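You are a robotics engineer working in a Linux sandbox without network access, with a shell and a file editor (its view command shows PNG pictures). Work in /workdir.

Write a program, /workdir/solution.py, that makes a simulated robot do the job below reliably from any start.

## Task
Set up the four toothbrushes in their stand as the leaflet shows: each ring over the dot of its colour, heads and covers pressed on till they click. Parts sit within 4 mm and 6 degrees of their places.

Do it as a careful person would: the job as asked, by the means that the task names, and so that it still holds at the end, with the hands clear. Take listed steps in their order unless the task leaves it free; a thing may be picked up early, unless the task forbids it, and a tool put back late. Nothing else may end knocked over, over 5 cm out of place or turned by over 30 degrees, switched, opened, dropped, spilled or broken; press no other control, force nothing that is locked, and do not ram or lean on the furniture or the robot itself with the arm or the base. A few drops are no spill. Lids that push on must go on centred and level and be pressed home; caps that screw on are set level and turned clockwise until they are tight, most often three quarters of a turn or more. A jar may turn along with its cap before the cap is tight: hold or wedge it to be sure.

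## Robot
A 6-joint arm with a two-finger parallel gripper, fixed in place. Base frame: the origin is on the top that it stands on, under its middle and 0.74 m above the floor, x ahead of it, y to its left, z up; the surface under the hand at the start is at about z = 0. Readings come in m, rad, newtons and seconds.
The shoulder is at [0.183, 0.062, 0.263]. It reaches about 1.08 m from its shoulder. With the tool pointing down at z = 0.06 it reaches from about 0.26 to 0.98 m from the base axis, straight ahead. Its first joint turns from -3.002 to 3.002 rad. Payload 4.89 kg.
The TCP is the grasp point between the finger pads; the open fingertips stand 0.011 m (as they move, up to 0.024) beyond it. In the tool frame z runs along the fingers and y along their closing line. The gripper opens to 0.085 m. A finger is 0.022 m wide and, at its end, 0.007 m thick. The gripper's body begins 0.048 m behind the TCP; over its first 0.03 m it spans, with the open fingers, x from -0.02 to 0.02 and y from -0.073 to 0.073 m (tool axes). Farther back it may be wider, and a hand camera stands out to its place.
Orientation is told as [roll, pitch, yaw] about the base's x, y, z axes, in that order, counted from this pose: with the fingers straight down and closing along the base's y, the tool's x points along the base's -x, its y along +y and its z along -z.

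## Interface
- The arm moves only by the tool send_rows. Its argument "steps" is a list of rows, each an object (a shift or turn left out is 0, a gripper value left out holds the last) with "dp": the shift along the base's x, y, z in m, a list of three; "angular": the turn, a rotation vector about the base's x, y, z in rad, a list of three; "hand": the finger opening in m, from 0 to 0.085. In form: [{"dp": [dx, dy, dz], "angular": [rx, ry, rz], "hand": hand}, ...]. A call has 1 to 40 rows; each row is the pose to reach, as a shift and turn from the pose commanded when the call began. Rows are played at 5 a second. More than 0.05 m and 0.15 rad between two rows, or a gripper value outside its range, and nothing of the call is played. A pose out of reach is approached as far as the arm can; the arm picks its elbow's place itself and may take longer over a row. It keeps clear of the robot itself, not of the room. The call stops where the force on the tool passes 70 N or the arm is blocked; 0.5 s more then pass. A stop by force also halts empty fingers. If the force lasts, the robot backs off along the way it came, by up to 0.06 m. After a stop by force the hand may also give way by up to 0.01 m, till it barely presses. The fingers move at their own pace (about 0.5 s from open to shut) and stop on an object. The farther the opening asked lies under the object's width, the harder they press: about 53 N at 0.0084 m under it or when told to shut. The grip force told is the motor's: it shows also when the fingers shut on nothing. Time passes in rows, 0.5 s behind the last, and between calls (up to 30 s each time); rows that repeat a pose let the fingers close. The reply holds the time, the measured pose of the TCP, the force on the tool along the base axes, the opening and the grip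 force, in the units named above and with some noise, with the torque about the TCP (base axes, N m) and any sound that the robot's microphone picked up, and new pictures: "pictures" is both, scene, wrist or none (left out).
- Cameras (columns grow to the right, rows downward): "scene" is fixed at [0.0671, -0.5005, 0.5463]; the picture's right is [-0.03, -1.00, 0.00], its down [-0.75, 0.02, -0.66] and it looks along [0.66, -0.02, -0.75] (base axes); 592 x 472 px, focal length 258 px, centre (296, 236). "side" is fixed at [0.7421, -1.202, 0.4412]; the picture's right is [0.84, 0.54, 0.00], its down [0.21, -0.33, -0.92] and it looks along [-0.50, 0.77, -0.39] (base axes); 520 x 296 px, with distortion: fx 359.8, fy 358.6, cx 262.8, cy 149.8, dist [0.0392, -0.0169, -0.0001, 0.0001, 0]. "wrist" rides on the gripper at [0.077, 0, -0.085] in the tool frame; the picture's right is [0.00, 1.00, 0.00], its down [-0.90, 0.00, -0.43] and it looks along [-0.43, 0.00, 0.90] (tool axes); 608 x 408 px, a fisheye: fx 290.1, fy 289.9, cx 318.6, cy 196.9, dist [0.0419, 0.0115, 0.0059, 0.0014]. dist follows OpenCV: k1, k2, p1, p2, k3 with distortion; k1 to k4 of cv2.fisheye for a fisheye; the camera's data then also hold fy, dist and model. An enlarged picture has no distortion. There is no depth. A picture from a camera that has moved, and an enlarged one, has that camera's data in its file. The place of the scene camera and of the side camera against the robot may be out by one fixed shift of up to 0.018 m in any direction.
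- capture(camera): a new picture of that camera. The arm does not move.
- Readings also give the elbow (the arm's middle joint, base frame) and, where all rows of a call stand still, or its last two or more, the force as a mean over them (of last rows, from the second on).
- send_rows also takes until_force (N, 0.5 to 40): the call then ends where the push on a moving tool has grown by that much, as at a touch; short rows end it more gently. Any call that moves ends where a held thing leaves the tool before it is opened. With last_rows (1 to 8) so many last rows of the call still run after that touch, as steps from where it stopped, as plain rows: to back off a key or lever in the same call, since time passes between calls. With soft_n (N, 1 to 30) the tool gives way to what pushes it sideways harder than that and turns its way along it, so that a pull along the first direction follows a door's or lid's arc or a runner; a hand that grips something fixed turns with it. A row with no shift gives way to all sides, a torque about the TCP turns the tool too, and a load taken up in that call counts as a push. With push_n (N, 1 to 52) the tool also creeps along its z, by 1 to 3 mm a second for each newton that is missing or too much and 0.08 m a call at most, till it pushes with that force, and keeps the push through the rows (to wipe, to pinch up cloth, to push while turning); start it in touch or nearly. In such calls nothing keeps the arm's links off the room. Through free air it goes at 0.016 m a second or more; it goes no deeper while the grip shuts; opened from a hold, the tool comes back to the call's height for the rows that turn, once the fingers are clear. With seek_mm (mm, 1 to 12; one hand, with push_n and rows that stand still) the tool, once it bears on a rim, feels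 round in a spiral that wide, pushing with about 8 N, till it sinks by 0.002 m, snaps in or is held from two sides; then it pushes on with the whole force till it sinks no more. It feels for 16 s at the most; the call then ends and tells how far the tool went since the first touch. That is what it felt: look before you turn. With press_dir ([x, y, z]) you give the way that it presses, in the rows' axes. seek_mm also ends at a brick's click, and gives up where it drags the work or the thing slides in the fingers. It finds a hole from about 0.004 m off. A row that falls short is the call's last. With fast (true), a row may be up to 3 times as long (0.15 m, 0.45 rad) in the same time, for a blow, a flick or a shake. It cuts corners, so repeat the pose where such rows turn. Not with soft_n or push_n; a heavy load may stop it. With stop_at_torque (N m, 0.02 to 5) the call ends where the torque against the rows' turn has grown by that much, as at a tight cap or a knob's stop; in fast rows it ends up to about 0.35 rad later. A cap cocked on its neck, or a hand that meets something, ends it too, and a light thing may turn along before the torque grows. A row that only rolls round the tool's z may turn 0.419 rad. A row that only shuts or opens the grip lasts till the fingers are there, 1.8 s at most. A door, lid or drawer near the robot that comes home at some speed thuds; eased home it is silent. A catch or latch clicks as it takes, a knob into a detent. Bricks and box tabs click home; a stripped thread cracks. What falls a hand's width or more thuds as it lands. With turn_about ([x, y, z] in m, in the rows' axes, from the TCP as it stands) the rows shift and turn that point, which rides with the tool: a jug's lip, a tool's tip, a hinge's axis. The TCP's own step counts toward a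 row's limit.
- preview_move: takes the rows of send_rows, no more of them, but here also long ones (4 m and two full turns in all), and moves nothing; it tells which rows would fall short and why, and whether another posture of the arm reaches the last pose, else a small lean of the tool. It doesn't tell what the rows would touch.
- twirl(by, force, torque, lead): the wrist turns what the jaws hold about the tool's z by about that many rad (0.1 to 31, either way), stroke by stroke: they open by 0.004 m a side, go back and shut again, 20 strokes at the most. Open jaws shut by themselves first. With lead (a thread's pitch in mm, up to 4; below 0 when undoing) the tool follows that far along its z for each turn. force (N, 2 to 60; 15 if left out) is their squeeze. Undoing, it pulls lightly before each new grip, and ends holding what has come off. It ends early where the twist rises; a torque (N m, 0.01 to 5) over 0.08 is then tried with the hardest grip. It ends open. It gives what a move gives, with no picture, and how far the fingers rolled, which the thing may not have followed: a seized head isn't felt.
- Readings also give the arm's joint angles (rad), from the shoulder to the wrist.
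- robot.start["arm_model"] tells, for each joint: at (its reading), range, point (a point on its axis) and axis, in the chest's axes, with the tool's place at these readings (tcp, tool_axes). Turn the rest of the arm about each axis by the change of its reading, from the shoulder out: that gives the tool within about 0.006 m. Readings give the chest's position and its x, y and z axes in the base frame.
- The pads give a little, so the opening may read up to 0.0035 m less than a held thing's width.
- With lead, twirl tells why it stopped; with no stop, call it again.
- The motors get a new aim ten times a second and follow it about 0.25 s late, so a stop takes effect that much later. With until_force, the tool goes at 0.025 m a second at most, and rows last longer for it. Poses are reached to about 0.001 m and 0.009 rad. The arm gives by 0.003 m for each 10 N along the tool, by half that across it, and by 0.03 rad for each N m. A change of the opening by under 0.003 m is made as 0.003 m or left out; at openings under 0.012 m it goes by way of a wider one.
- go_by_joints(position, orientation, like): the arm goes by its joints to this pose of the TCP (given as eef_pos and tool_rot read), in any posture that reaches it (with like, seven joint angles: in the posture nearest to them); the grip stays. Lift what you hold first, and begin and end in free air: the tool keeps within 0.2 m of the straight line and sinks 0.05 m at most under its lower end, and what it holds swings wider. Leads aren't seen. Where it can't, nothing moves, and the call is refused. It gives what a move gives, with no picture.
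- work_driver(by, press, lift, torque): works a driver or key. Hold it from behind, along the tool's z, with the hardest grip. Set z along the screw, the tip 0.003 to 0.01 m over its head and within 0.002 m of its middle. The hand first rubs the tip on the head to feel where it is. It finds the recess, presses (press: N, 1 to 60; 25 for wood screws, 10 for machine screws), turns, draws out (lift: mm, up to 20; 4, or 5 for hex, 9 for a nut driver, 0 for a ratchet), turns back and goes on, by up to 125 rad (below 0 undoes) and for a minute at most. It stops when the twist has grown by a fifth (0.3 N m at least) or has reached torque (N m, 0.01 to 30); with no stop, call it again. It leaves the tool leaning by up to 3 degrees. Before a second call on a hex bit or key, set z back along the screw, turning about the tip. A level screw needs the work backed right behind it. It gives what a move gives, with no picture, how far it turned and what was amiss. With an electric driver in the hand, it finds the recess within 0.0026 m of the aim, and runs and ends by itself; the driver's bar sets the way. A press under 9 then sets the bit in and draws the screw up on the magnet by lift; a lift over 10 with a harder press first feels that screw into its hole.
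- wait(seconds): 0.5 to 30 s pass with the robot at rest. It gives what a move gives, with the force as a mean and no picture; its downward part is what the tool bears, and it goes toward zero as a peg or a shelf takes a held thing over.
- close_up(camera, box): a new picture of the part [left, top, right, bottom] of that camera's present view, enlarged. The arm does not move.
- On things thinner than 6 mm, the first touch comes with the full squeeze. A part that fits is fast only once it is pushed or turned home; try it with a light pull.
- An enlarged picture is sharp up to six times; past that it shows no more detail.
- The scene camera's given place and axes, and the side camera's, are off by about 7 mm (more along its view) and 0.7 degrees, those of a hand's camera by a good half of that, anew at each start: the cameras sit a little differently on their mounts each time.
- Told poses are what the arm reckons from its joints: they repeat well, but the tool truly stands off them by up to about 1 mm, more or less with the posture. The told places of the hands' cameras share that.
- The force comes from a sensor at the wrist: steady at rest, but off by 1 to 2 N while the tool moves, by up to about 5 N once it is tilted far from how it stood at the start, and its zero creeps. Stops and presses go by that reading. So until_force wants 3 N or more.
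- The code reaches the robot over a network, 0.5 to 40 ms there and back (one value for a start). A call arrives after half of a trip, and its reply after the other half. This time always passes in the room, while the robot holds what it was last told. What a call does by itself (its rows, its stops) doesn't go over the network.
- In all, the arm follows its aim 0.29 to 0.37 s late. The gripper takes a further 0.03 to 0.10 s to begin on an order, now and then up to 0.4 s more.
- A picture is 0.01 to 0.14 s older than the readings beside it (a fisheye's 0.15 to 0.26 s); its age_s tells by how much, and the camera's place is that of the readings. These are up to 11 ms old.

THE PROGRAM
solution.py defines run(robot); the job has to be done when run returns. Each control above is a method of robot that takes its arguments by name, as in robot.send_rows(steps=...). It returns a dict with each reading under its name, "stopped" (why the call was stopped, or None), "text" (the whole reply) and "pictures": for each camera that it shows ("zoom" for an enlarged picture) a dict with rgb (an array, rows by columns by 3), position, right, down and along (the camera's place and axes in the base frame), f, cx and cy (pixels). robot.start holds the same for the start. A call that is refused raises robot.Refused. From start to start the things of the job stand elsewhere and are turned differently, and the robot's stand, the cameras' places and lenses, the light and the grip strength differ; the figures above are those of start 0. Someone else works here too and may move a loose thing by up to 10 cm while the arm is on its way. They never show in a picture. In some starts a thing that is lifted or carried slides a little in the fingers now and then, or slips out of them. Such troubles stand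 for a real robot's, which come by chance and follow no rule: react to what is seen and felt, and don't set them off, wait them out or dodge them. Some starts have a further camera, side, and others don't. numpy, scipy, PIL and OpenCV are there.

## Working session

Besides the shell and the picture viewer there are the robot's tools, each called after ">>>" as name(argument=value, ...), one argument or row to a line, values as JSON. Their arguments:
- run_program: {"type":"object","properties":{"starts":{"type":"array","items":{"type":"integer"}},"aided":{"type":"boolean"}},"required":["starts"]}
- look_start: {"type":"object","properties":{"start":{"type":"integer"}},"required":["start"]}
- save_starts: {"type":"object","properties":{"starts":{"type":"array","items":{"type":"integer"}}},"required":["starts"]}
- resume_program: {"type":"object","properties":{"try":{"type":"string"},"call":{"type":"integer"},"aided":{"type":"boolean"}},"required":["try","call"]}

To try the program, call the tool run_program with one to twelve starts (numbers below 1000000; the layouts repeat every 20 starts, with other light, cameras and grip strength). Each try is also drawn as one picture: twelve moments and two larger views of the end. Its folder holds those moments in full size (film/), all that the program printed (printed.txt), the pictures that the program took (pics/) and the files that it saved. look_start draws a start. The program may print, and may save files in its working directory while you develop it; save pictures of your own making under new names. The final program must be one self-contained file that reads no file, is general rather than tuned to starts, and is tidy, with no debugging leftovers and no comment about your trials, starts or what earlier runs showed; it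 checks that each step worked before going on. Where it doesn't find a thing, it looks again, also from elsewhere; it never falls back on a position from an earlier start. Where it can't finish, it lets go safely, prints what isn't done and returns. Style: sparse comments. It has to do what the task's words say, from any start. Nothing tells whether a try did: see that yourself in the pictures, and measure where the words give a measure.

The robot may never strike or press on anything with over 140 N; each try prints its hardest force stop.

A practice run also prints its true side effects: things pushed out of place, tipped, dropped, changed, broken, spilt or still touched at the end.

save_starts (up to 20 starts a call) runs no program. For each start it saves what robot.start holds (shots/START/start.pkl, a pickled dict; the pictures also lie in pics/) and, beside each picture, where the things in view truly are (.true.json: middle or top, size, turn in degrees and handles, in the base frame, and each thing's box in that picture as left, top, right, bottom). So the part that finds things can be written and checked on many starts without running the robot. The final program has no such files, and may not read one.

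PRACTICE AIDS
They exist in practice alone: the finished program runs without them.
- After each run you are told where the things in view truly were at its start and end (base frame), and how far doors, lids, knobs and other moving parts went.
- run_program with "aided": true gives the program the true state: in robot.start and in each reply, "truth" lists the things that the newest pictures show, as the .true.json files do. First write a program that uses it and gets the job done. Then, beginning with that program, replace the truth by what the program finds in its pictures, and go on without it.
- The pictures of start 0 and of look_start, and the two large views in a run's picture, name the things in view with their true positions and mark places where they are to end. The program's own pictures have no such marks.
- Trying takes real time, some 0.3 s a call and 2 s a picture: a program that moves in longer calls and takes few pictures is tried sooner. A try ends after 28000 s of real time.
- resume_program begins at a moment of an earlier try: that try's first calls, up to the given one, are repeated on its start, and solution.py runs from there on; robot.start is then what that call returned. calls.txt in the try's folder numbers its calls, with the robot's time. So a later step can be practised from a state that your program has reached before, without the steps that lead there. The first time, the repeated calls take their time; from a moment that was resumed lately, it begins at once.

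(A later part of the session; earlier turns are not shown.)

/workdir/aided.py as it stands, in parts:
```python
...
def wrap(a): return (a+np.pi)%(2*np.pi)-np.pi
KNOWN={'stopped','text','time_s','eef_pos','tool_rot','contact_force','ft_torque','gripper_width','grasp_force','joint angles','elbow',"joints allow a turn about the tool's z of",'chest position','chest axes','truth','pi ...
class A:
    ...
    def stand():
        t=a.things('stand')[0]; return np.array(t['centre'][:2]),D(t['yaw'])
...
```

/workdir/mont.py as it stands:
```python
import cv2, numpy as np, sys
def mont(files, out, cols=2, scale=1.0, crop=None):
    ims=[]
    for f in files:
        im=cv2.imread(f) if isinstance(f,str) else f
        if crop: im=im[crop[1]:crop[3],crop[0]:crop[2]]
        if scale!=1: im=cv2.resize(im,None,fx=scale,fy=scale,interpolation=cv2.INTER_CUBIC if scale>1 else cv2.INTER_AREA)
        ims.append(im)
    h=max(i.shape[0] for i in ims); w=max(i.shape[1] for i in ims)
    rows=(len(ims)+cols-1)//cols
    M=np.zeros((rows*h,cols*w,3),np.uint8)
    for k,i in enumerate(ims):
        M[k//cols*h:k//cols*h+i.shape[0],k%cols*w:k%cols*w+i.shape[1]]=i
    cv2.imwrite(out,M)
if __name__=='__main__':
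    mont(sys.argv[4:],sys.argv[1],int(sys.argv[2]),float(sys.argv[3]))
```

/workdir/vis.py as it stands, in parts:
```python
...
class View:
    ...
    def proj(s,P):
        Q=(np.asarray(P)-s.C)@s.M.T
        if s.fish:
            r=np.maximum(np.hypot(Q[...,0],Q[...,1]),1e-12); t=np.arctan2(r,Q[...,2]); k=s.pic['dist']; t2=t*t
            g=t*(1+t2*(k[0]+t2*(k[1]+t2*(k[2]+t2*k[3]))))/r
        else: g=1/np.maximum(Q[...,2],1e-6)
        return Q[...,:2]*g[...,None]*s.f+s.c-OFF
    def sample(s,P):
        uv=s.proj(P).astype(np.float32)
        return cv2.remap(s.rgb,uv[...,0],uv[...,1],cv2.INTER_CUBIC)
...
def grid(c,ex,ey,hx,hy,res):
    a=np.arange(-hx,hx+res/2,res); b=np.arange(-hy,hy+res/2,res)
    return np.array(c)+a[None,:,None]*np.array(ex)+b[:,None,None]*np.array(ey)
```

```bash
cd /workdir
cat > geo.py <<'E'
from vis import *
from mont import mont
he=np.r_[np.radians([-0.099,-0.713,-0.643]),np.array([-1.843,2.73,0.79])/1000]
L=[l for l in pickle.load(open('runs/003_start0/log.pkl','rb')) if not l['box']]
def ortho(v,c,z,hx,hy,res=0.0004):
    im=v.sample(grid([*c,z],[0,-1,0],[-1,0,0],hx,hy,res))[...,::-1].copy()
    for k in np.arange(-0.3,0.3,0.02):
        u=int(round((hx-k)/res)); w=int(round((hy-k)/res))
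        cv2.line(im,(u,0),(u,14),(0,0,255)); cv2.putText(im,'%d'%round((c[1]+k)*1000),(u-16,26),0,0.36,(0,0,160))
        cv2.line(im,(0,w),(14,w),(0,0,255)); cv2.putText(im,'%d'%round((c[0]+k)*1000),(16,w+4),0,0.36,(0,0,160))
    return im
a=ortho(View(L[6]['pic'],he),(0.28,-0.82),0.0116,0.2,0.12)
b=ortho(View(L[8]['pic'],he),(0.28,-0.22),0.0116,0.16,0.12)
mont([a,b],'v/a.png',2)
def tri(obs):
    def r(P): return np.concatenate([v.proj(P)-uv for v,uv in obs])
    s=least_squares(r,[0.2,-0.7,0.1]); return np.round(s.x,3),np.round(s.fun,1)
d=pickle.load(open('shots/0/start.pkl','rb'))['pictures']
sc=View(d['scene']); sd=View(d['side'])
print('tub corner',tri([(sc,(541,306)),(sd,(92,240))]),tri([(View(L[6]['pic'],he),(497,131)),(sd,(92,240))]))
for uv in ((79,74),(212,55),(130,189),(246,140)):
    r=np.r_[(np.array(uv)-sd.c)/sd.f,1]@sd.M
    print(uv,[np.round(sd.C+r*(x-sd.C[0])/r[0],3).tolist() for x in (-0.02,0.04,0.1)])
E
python3 geo.py
```

```text
tub corner (array([ 0.272, -0.964,  0.094]), array([-1.9, -0.5, -2. , -0.6])) (array([ 0.268, -0.931,  0.048]), array([ 6.8, 10.6, 19.5, 11.1]))
(79, 74) [[-0.02, -0.759, 0.285], [0.04, -0.794, 0.297], [0.1, -0.829, 0.309]]
(212, 55) [[-0.02, -0.315, 0.27], [0.04, -0.385, 0.284], [0.1, -0.455, 0.297]]
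(130, 189) [[-0.02, -0.682, -0.039], [0.04, -0.723, -0.001], [0.1, -0.764, 0.037]]
(246, 140) [[-0.02, -0.141, -0.077], [0.04, -0.225, -0.036], [0.1, -0.308, 0.005]]
```

View /workdir/v/a.png

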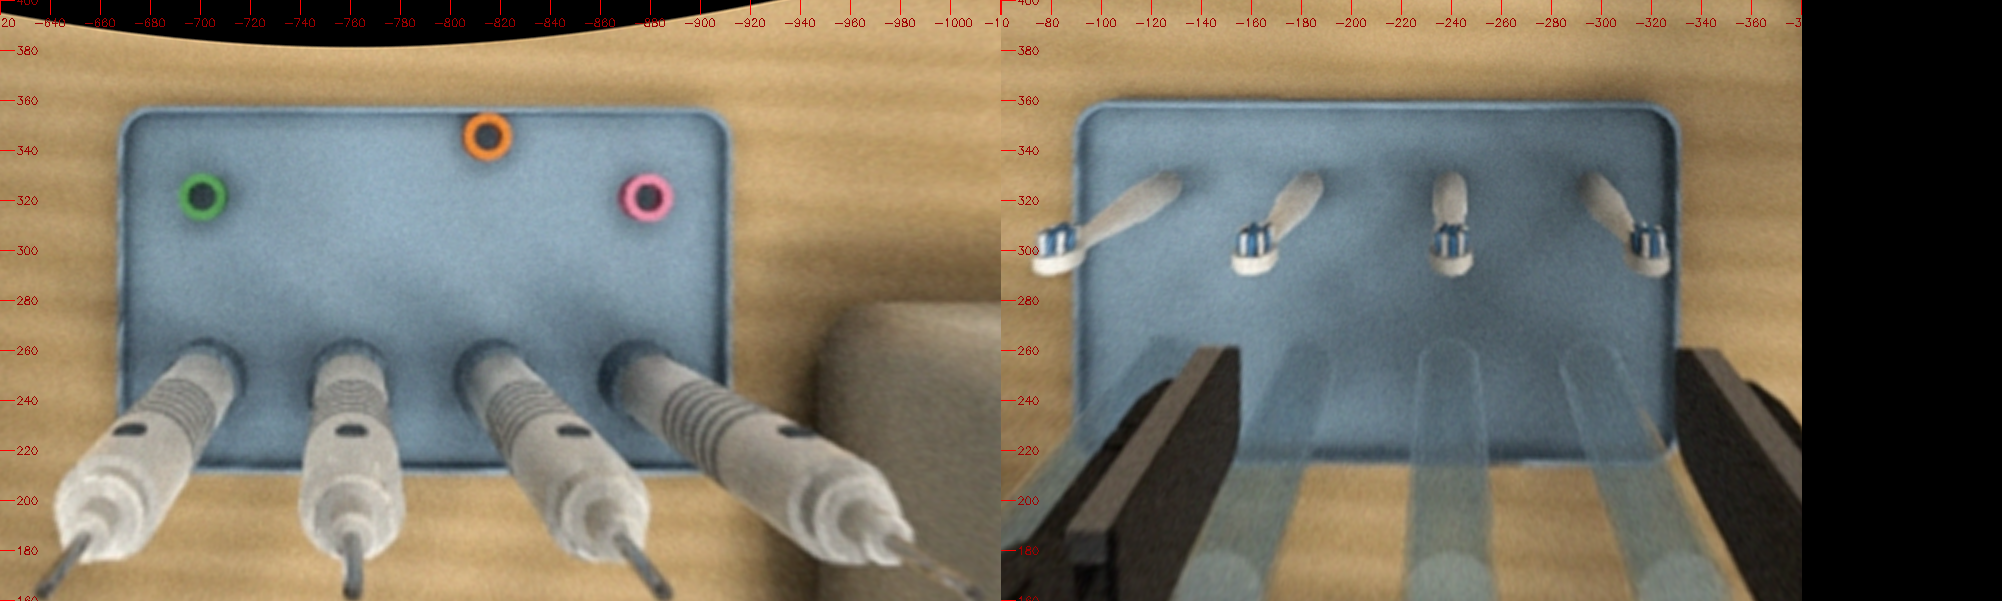

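```bash
cd /workdir; mkdir -p src; cat > src/a_head.py <<'E'
"""Sets up four toothbrushes in their stand: handles, rings, heads, covers."""
import itertools

import cv2
import numpy as np
from scipy.optimize import least_squares
from scipy.spatial.transform import Rotation

MM = 0.001
DEG = np.pi / 180
X, Y, Z = np.eye(3)
DOWN = np.diag([-1.0, 1.0, -1.0])
E
cat > src/b_geom.py <<'E'


# ---------------------------------------------------------------- geometry

def unit(v):
    return v / np.maximum(np.linalg.norm(v, axis=-1, keepdims=True), 1e-12)


def wrap(angle):
    return (angle + np.pi) % (2 * np.pi) - np.pi


def turn(vector):
    return cv2.Rodrigues(np.asarray(vector, float))[0]


def turn_of(matrix):
    return Rotation.from_matrix(matrix).as_rotvec()


def tool_axes(yaw, lean=0.0, roll=0.0):
    return turn(Z * yaw) @ turn(Y * lean) @ turn(X * roll) @ DOWN


class Pose:
    """A rigid placement. A part's origin is its foot, z its axis and x its face."""

    def __init__(self, p=(0, 0, 0), R=np.eye(3)):
        self.p, self.R = np.array(p, float), R

    def __call__(self, points):
        return np.asarray(points) @ self.R.T + self.p

    def __matmul__(self, other):
        return Pose(self(other.p), self.R @ other.R)

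    def inverse(self):
        return Pose(-self.R.T @ self.p, self.R.T)

    def shifted(self, by):
        return Pose(self.p + by, self.R)

    def spun(self, angle):
        return Pose(self.p, self.R @ turn(Z * angle))

    def at(self, height):
        return self.p + self.R[:, 2] * height

    @property
    def yaw(self):
        return np.arctan2(self.R[1, 0], self.R[0, 0])

    @property
    def tilt(self):
        return np.arccos(np.clip(self.R[2, 2], -1, 1))


def upright(point, yaw=0.0):
    return Pose(point, turn(Z * yaw))


def lattice(reach, step, axes=(X, Y)):
    ticks = np.arange(-np.floor(reach / step), np.floor(reach / step) + 1) * step
    return np.array(list(itertools.product(ticks, repeat=len(axes)))) @ np.array(axes)
E
cat > src/c_shapes.py <<'E'


# ---------------------------------------------------------------- the parts (mm)

class Shape:
    """Round pieces (foot, axis, length, r0, r1, bore), circles and marks, in a part's frame."""

    def __init__(self, length, radius, clear=False):
        self.length, self.radius, self.clear = length * MM, radius * MM, clear
        self.pieces, self.circles = [], []

    def piece(self, z0, z1, r0, r1=None, bore=0.0, foot=(0, 0, 0), axis=Z):
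        r1 = r0 if r1 is None else r1
        self.pieces.append(((foot + axis * z0) * MM, axis, (z1 - z0) * MM, r0 * MM, r1 * MM, bore * MM))

    def circle(self, z, r, foot=(0, 0, 0), axis=Z, weight=1.0):
        self.circles.append(((foot + axis * z) * MM, axis, r * MM, weight))


def make_handle():
    s = Shape(147, 13.5)
    for piece in ((0, 83, 13.5), (83, 112, 13.5, 12.7), (112, 117, 10), (117, 118, 10, 9),
                  (118, 126.2, 5.4), (126.2, 127.2, 5.4, 4.4), (127.2, 146.2, 2), (146.2, 147, 2, 1.35)):
        s.piece(*piece)
    for z, r in ((0, 13.5), (112, 12.7), (117, 10), (118, 9), (126.2, 5.4), (127.2, 4.4)):
        s.circle(z, r)
    s.circle(146.2, 2, weight=3)
    s.circle(147, 1.35, weight=3)
    for z in np.arange(50.5, 82, 6):
        s.circle(z, 13.55, weight=0.3)
        s.circle(z + 2.4, 13.55, weight=0.3)
    s.circle(13.3, 4.5, (0, 0, 97.5), X, weight=3)
    return s


def make_ring():
    s = Shape(9, 9.2)
    s.piece(0, 9, 9.2, bore=5.8)
    for z, r in itertools.product((0, 9), (5.8, 9.2)):
        s.circle(z, r)
    return s


def make_head():
    s = Shape(66, 6.4)
    for piece in ((0, 23, 6.4), (23, 30, 6.4, 5.45), (30, 37, 5.45, 4.5), (37, 45, 4.5, 3.4), (45, 54, 3.4)):
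        s.piece(*piece)
    s.circle(0, 6.4, weight=3)
    disc = np.array([0, 0, 59.6])
    s.piece(-3, 2, 6.4, foot=disc, axis=X)
    s.circle(-3, 6.4, disc, X, weight=1.5)
    s.circle(2, 6.4, disc, X, weight=1.5)
    for count, r in ((10, 4.7), (5, 2.2)):
        for a in np.arange(count) * 2 * np.pi / count:
            foot = disc + r * np.array([0, np.cos(a), np.sin(a)])
            s.piece(2, 8.6, 1.0, foot=foot, axis=X)
            s.circle(8.6, 1.0, foot, X, weight=0.5)
    return s


def make_cover():
    s = Shape(86.5, 12.9, clear=True)
    s.piece(0, 86.5, 12.9)
    for z, r in ((0, 12.9), (0, 10.4), (84.5, 10.4), (86.5, 12.9)):
        s.circle(z, r)
    return s


SHAPES = {'handle': make_handle(), 'ring': make_ring(), 'head': make_head(), 'cover': make_cover()}


def finger_tip(opening):
    """How far the fingertips stand beyond the TCP."""
    return np.sqrt((57.5 * MM) ** 2 - (opening / 2 - 5.5 * MM) ** 2) - 33 * MM
E
cat > src/d_view.py <<'E'


# ---------------------------------------------------------------- pictures

class View:
    """A picture with its camera; `mount` corrects the told place and axes of the camera."""

    def __init__(self, picture, mount=np.zeros(6), tool=None, opening=0.0):
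        self.rgb = np.ascontiguousarray(picture['rgb'])
        self.tool, self.opening = tool, opening
        u, _, vt = np.linalg.svd(np.array([picture[k] for k in ('right', 'down', 'along')], float))
        self.told = Pose(picture['position'], (u @ vt).T)
        self.focal = np.array([picture['f'], picture.get('fy', picture['f'])])
        self.centre = np.array([picture['cx'], picture['cy']]) - 0.5
        self.model, self.dist = picture.get('model'), picture.get('dist')
        self.size = np.array(self.rgb.shape[1::-1])
        self.tone = np.sqrt(self.rgb.astype(np.float32) + 6)
        self.remount(mount)

    def remount(self, mount):
        self.pose = self.told @ Pose(mount[3:], turn(mount[:3]))
        return self

    def project(self, points):
        q = (np.asarray(points) - self.pose.p) @ self.pose.R
        r = np.maximum(np.hypot(q[..., 0], q[..., 1]), 1e-9)
        if self.model == 'fisheye':
            t = np.arctan2(r, q[..., 2])
            gain = t * np.polyval([*self.dist[3::-1], 1], t * t) / r
        else:
            gain = 1 / np.maximum(q[..., 2], 1e-6)
            if self.dist is not None:
                gain = gain * np.polyval([self.dist[1], self.dist[0], 1], np.minimum(r * gain, 1.2) ** 2)
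        return q[..., :2] * gain[..., None] * self.focal + self.centre

    def inside(self, pixels, border=2):
        return ((pixels >= border) & (pixels <= self.size - 1 - border)).all(-1)

    def scale(self, point):
        """Pixels for each metre at that point."""
        across = unit(np.cross(point - self.pose.p, self.pose.R[:, 1])) * MM
        return np.linalg.norm(self.project(point + across) - self.project(point)) / MM

    def colours(self, points):
        return sample(self.rgb, self.project(points)).astype(float)

    def behind_fingers(self, points):
        if self.tool is None:
            return np.zeros(points.shape[:-1], bool)
        w, tip = self.opening / 2, finger_tip(self.opening)
        eye = self.tool.inverse()(self.pose.p)
        ray = self.tool.inverse()(points) - eye
        ray[np.abs(ray) < 1e-9] = 1e-9
        hidden = np.zeros(points.shape[:-1], bool)
        boxes = [((-0.012, w + 0.0002, tip - 0.039), (0.012, w + 0.012, tip + 0.001)),
                 ((-0.02, w + 0.002, -0.08), (0.02, w + 0.05, tip - 0.038)),
                 ((-0.01, w + 0.002, tip - 0.04), (0.01, w + 0.022, tip - 0.012)),
                 ((-0.03, 0, -0.1), (0.03, 0.07, -0.06))]
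        for (low, high), side in itertools.product(boxes, (1, -1)):
            t = (np.array([low, high])[:, None] * (1, side, 1) - eye) / ray.reshape(-1, 3)
            enter, leave = t.min(0).max(-1), t.max(0).min(-1)
            hidden |= ((enter < leave) & (enter < 1) & (leave > 0)).reshape(hidden.shape)
        return hidden


def sample(image, pixels):
    flat = pixels.reshape(-1, 2).astype(np.float32)
    rows = np.resize(flat, (len(flat) // 1024 + 1, 1024, 2))
    out = cv2.remap(image, rows, None, cv2.INTER_LINEAR)
    return out.reshape(-1, *image.shape[2:])[:len(flat)].reshape(*pixels.shape[:-1], *image.shape[2:])


def hidden_by(shape, pose, points, eye):
    """Which of the points the shape hides from the eye."""
    if shape.clear:
        return np.zeros(len(points), bool)
    start = pose.inverse()(points)
    ray = unit(pose.inverse()(eye) - start)
    foot, axis, length, r0, r1, bore = (np.array(column) for column in zip(*shape.pieces))
    offset = start[:, None] - foot
    s, ds = (offset * axis).sum(-1), ray @ axis.T + 1e-12
    offset, across = offset - s[..., None] * axis, ray[:, None] - ds[..., None] * axis
    a, b = (across ** 2).sum(-1) + 1e-12, (offset * across).sum(-1)

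    def chord(radius):
        root = np.sqrt(np.maximum(b * b - a * ((offset ** 2).sum(-1) - radius ** 2), 0))
        return (-b - root) / a, (-b + root) / a

    ends = np.array([0.05 * MM - s, length - 0.05 * MM - s]) / ds
    enter, leave = chord(np.minimum(r0, r1) - 0.05 * MM)
    enter, leave = np.maximum(np.maximum(enter, ends.min(0)), 0), np.minimum(leave, ends.max(0))
    free = chord(bore + 0.05 * MM)
    through = (bore > 0) & (free[0] <= enter) & (leave <= free[1])
    return ((enter < leave) & ~through).any(-1)


def outline(shape, pose, view, others=()):
    """The edges that the view should show: points, their pixels, normals there and weights."""
    eye = pose.inverse()(view.pose.p)
    points, tangents, weights = [], [], []
    for centre, axis, r, weight in shape.circles:
        a = np.linspace(0, 2 * np.pi, int(np.clip(r * 5000, 8, 48)), endpoint=False)[:, None]
        u = unit(np.cross(axis, eye - centre))
        v = np.cross(axis, u)
        points.append(centre + r * (np.cos(a) * u + np.sin(a) * v))
        tangents.append(np.cos(a) * v - np.sin(a) * u)
        weights.append(np.full(len(a), weight))
    for foot, axis, length, r0, r1, _ in shape.pieces:
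        along = (eye - foot) @ axis
        towards = eye - foot - along * axis
        cosine = (r0 + (r1 - r0) * along / length) / np.linalg.norm(towards)
        if abs(cosine) > 0.9 or length < 2 * MM:
            continue
        count = int(np.clip(length / (2 * MM), 3, 22))
        t = (np.arange(count)[:, None] + 0.5) / count
        for side in (1, -1):
            out = cosine * unit(towards) + side * np.sqrt(1 - cosine ** 2) * np.cross(axis, unit(towards))
            line = length * axis + (r1 - r0) * out
            points.append(foot + r0 * out + t * line)
            tangents.append(np.tile(unit(line), (count, 1)))
            weights.append(np.full(count, 1.5 if r0 > 1.5 * MM else 0.5))
    points, tangents, weights = pose(np.vstack(points)), np.vstack(tangents) @ pose.R.T, np.hstack(weights)
    pixels = view.project(points)
    keep = view.inside(pixels, 6) & ~view.behind_fingers(points)
    for other, place in [(shape, pose), *others]:
        keep &= ~hidden_by(other, place, points, view.pose.p)
    along = unit(view.project(points[keep] + tangents[keep] * 0.1 * MM) - pixels[keep])
    return points[keep], pixels[keep], along[:, ::-1] * (1, -1), weights[keep]


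def edge_strength(view, pixels, normals, blur):
    """0 to 1: how clear an edge with that normal lies at each pixel."""
    key = round(blur, 1)
    slopes = view.__dict__.setdefault('slopes', {})
    if key not in slopes:
        smooth = cv2.GaussianBlur(view.tone, (0, 0), blur)
        gx, gy = (cv2.Sobel(smooth, cv2.CV_32F, *d, scale=blur / 8) for d in ((1, 0), (0, 1)))
        tensor = np.dstack([(gx * gx).sum(2), (gx * gy).sum(2), (gy * gy).sum(2)])
        slopes[key] = tensor, max(6 * np.median(tensor[..., 0] + tensor[..., 2]), 0.003)
    tensor, floor = slopes[key]
    xx, xy, yy = np.moveaxis(sample(tensor, pixels), -1, 0)
    nx, ny = normals[..., 0], normals[..., 1]
    energy = np.maximum(xx * nx * nx + 2 * xy * nx * ny + yy * ny * ny, 0)
    return energy / (xx + yy + floor) * energy / (xx + yy + 1e-9), energy


def search(shape, poses, shifts, view, blur, others=()):
    """The pose and shift whose outline lies best on the picture's edges."""
    best = (-1.0, poses[0])
    for pose in poses:
        points, _, normals, weights = outline(shape, pose, view, others)
        if len(points) < 12:
            continue
        pixels = view.project(points + shifts[:, None])
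        sigma = max(1.0, blur * view.scale(pose.at(shape.length / 2)))
        scores = edge_strength(view, pixels, normals, sigma)[0] @ weights / weights.sum()
        if scores.max() > best[0]:
            best = (scores.max(), pose.shifted(shifts[scores.argmax()]))
    return best[1]


def nearest_edges(view, pixels, normals, reach):
    """For each pixel, the way along its normal to the likeliest edge, and that edge's clarity."""
    steps = np.linspace(-2, 2, 33) * reach
    clarity, energy = edge_strength(view, pixels[:, None] + steps[:, None] * normals[:, None],
                                    normals[:, None], float(np.clip(round(reach / 3), 1, 3)))
    left, mid, right = energy[:, :-2], energy[:, 1:-1], energy[:, 2:]
    peaks = (mid > left) & (mid >= right)
    merit = peaks * clarity[:, 1:-1] * mid ** 0.25 * np.exp(-0.5 * (steps[1:-1] / reach) ** 2)
    i, k = np.arange(len(pixels)), merit.argmax(1)
    bend = np.minimum(left[i, k] - 2 * mid[i, k] + right[i, k], -1e-9)
    way = steps[k + 1] + np.clip(0.5 * (left[i, k] - right[i, k]) / bend, -1, 1) * (steps[1] - steps[0])
    return way, clarity[i, k + 1] * peaks[i, k]


def refine(shape, pose, views, spread, prior=None, frame=np.eye(3), others=()):
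    """Fits the outline to the edges. `spread` is how far the pose may lie from the prior:
    three shifts and three turns along the frame's axes. Returns the pose and the share that fits."""
    prior, share = prior or pose, 0.0
    for reach in np.array([1.0, 0.7, 0.5, 0.35, 0.25, 0.2, 0.2]) * MM:
        rows, ways, trust, counts = [], [], [], []
        for view in views:
            points, pixels, normals, weights = outline(shape, pose, view, others)
            if len(points) < 12:
                continue
            scale = view.scale(pose.at(shape.length / 2))
            way, clarity = nearest_edges(view, pixels, normals, max(reach * scale, 1.0))
            slope = np.stack([((view.project(points + 0.1 * MM * e) - pixels) * normals).sum(1)
                              for e in np.eye(3)], 1) / (0.1 * MM * scale)
            rows.append(np.hstack([slope @ frame, np.cross(points - pose.p, slope) @ frame]))
            ways.append(way / scale)
            trust.append(clarity * weights / weights.sum())
            counts.append(np.full(len(way), max(reach, 1.0 / scale)))
        if not rows:
            return pose, 0.0
        rows, ways, trust, width = np.vstack(rows), np.hstack(ways), np.hstack(trust), np.hstack(counts)
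        off = np.r_[(pose.p - prior.p) @ frame, turn_of(pose.R @ prior.R.T) @ frame]
        pull, step = 1 / np.array(spread) ** 2, np.zeros(6)
        for _ in range(4):
            fitting = trust / (1 + (2 * (ways - rows @ step) / width) ** 2) ** 2
            w = fitting * 30 / (width / 2) ** 2
            step = np.linalg.solve(rows.T * w @ rows + np.diag(pull), rows.T @ (w * ways) - pull * off)
        pose = Pose(pose.p + frame @ step[:3], turn(frame @ step[3:]) @ pose.R)
        share = (trust * (np.abs(ways - rows @ step) < width)).sum() / len(views)
    return pose, share
E
cat > dev.py <<'E'
import glob,pickle
from mont import mont
exec(''.join(open(f).read() for f in sorted(glob.glob('/workdir/src/[a-h]_*.py'))))
np.set_printoptions(precision=2,suppress=True,linewidth=200)
def overlay(view,items,crop=None,zoom=1.5,gamma=0.7):
    im=(255*(view.rgb[...,::-1]/255.)**gamma).astype(np.uint8); o=np.zeros(2)
    if crop:
        uv=np.vstack([outline(s,p,view)[1] for s,p in items]); c=(uv.min(0)+uv.max(0))/2; h=(uv.max(0)-uv.min(0)).max()/2+12
        o=c-h; zoom=crop/(2*h)
        im=cv2.warpAffine(im,np.array([[zoom,0,-o[0]*zoom],[0,zoom,-o[1]*zoom]]),(crop,crop),flags=cv2.INTER_CUBIC)
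    else: im=cv2.warpAffine(im,np.array([[zoom,0,0],[0,zoom,0.]]),(int(view.size[0]*zoom),int(view.size[1]*zoom)),flags=cv2.INTER_CUBIC)
    for s,p in items:
        for uv in outline(s,p,view,[i for i in items if i[1] is not p])[1]:
            cv2.circle(im,tuple(np.round((uv-o)*zoom*16).astype(int).tolist()),16,(0,0,255),-1,cv2.LINE_AA,4)
    return im
def show(p): return '%s yaw %.1f tilt %.2f'%(p.p*1000,p.yaw/DEG,p.tilt/DEG)
MOUNT0=np.r_[np.radians([0.099,0.713,0.643]),np.array([-1.843,2.73,0.79])/1000]
def old(run,i,w=0.085):
    l=pickle.load(open(f'/workdir/runs/{run}/log.pkl','rb'))[i]
    return View(l['pic'],MOUNT0,Pose(l['p'],l['R']),w)
E
cat > t1.py <<'E'
from dev import *
import time
T=[('handle',old('004_start0',21),(0.247,-0.7)),('handle',old('004_start0',22),(0.247,-0.7)),('handle',old('003_start0',8),(0.247,-0.76)),('head',old('004_start0',26),(0.324,-0.3)),('head',old('004_start0',29),(0.324,-0.3)),('head',old('003_start0',11),(0.324,-0.24)),('cover',old('004_start0',30),(0.247,-0.3)),('cover',old('003_start0',14),(0.247,-0.24)),('ring',old('006_start0',0,0.03),(0.323,-0.7))]
ims=[]
for k,v,xy in T:
    t=time.time(); s=SHAPES[k]; p0=upright([*xy,0.0044])
    p=search(s,[p0.shifted([0.003,0.002,0])],lattice(8*MM,0.6*MM),v,0.5*MM)
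    p,q=refine(s,p,[v],[.01,.01,.001,1e-4,1e-4,0.2],p0); print(k,show(p),round(q,2),round(time.time()-t,2)); ims.append(overlay(v,[(s,p)],600))
mont(ims,'v/a.png',3)
E
python3 t1.py
```

```text
handle [ 246.33 -699.62    4.16] yaw -0.0 tilt 0.00 0.55 0.17
handle [ 247.12 -699.57    4.05] yaw -0.9 tilt 0.00 0.42 0.15
handle [ 246.62 -759.88    4.41] yaw 0.1 tilt 0.00 0.61 0.14
head [ 323.34 -299.58    4.37] yaw 3.0 tilt 0.00 0.39 0.16
head [ 324.22 -300.82    4.34] yaw -0.0 tilt 0.00 0.42 0.14
head [ 322.98 -239.27    4.99] yaw 2.4 tilt 0.00 0.48 0.14
cover [ 247.56 -298.68    4.49] yaw 0.0 tilt 0.00 0.32 0.09
cover [ 246.66 -239.48    3.84] yaw -0.0 tilt 0.00 0.43 0.07
ring [ 322.03 -699.9     2.37] yaw -0.0 tilt 0.00 0.73 0.08
```

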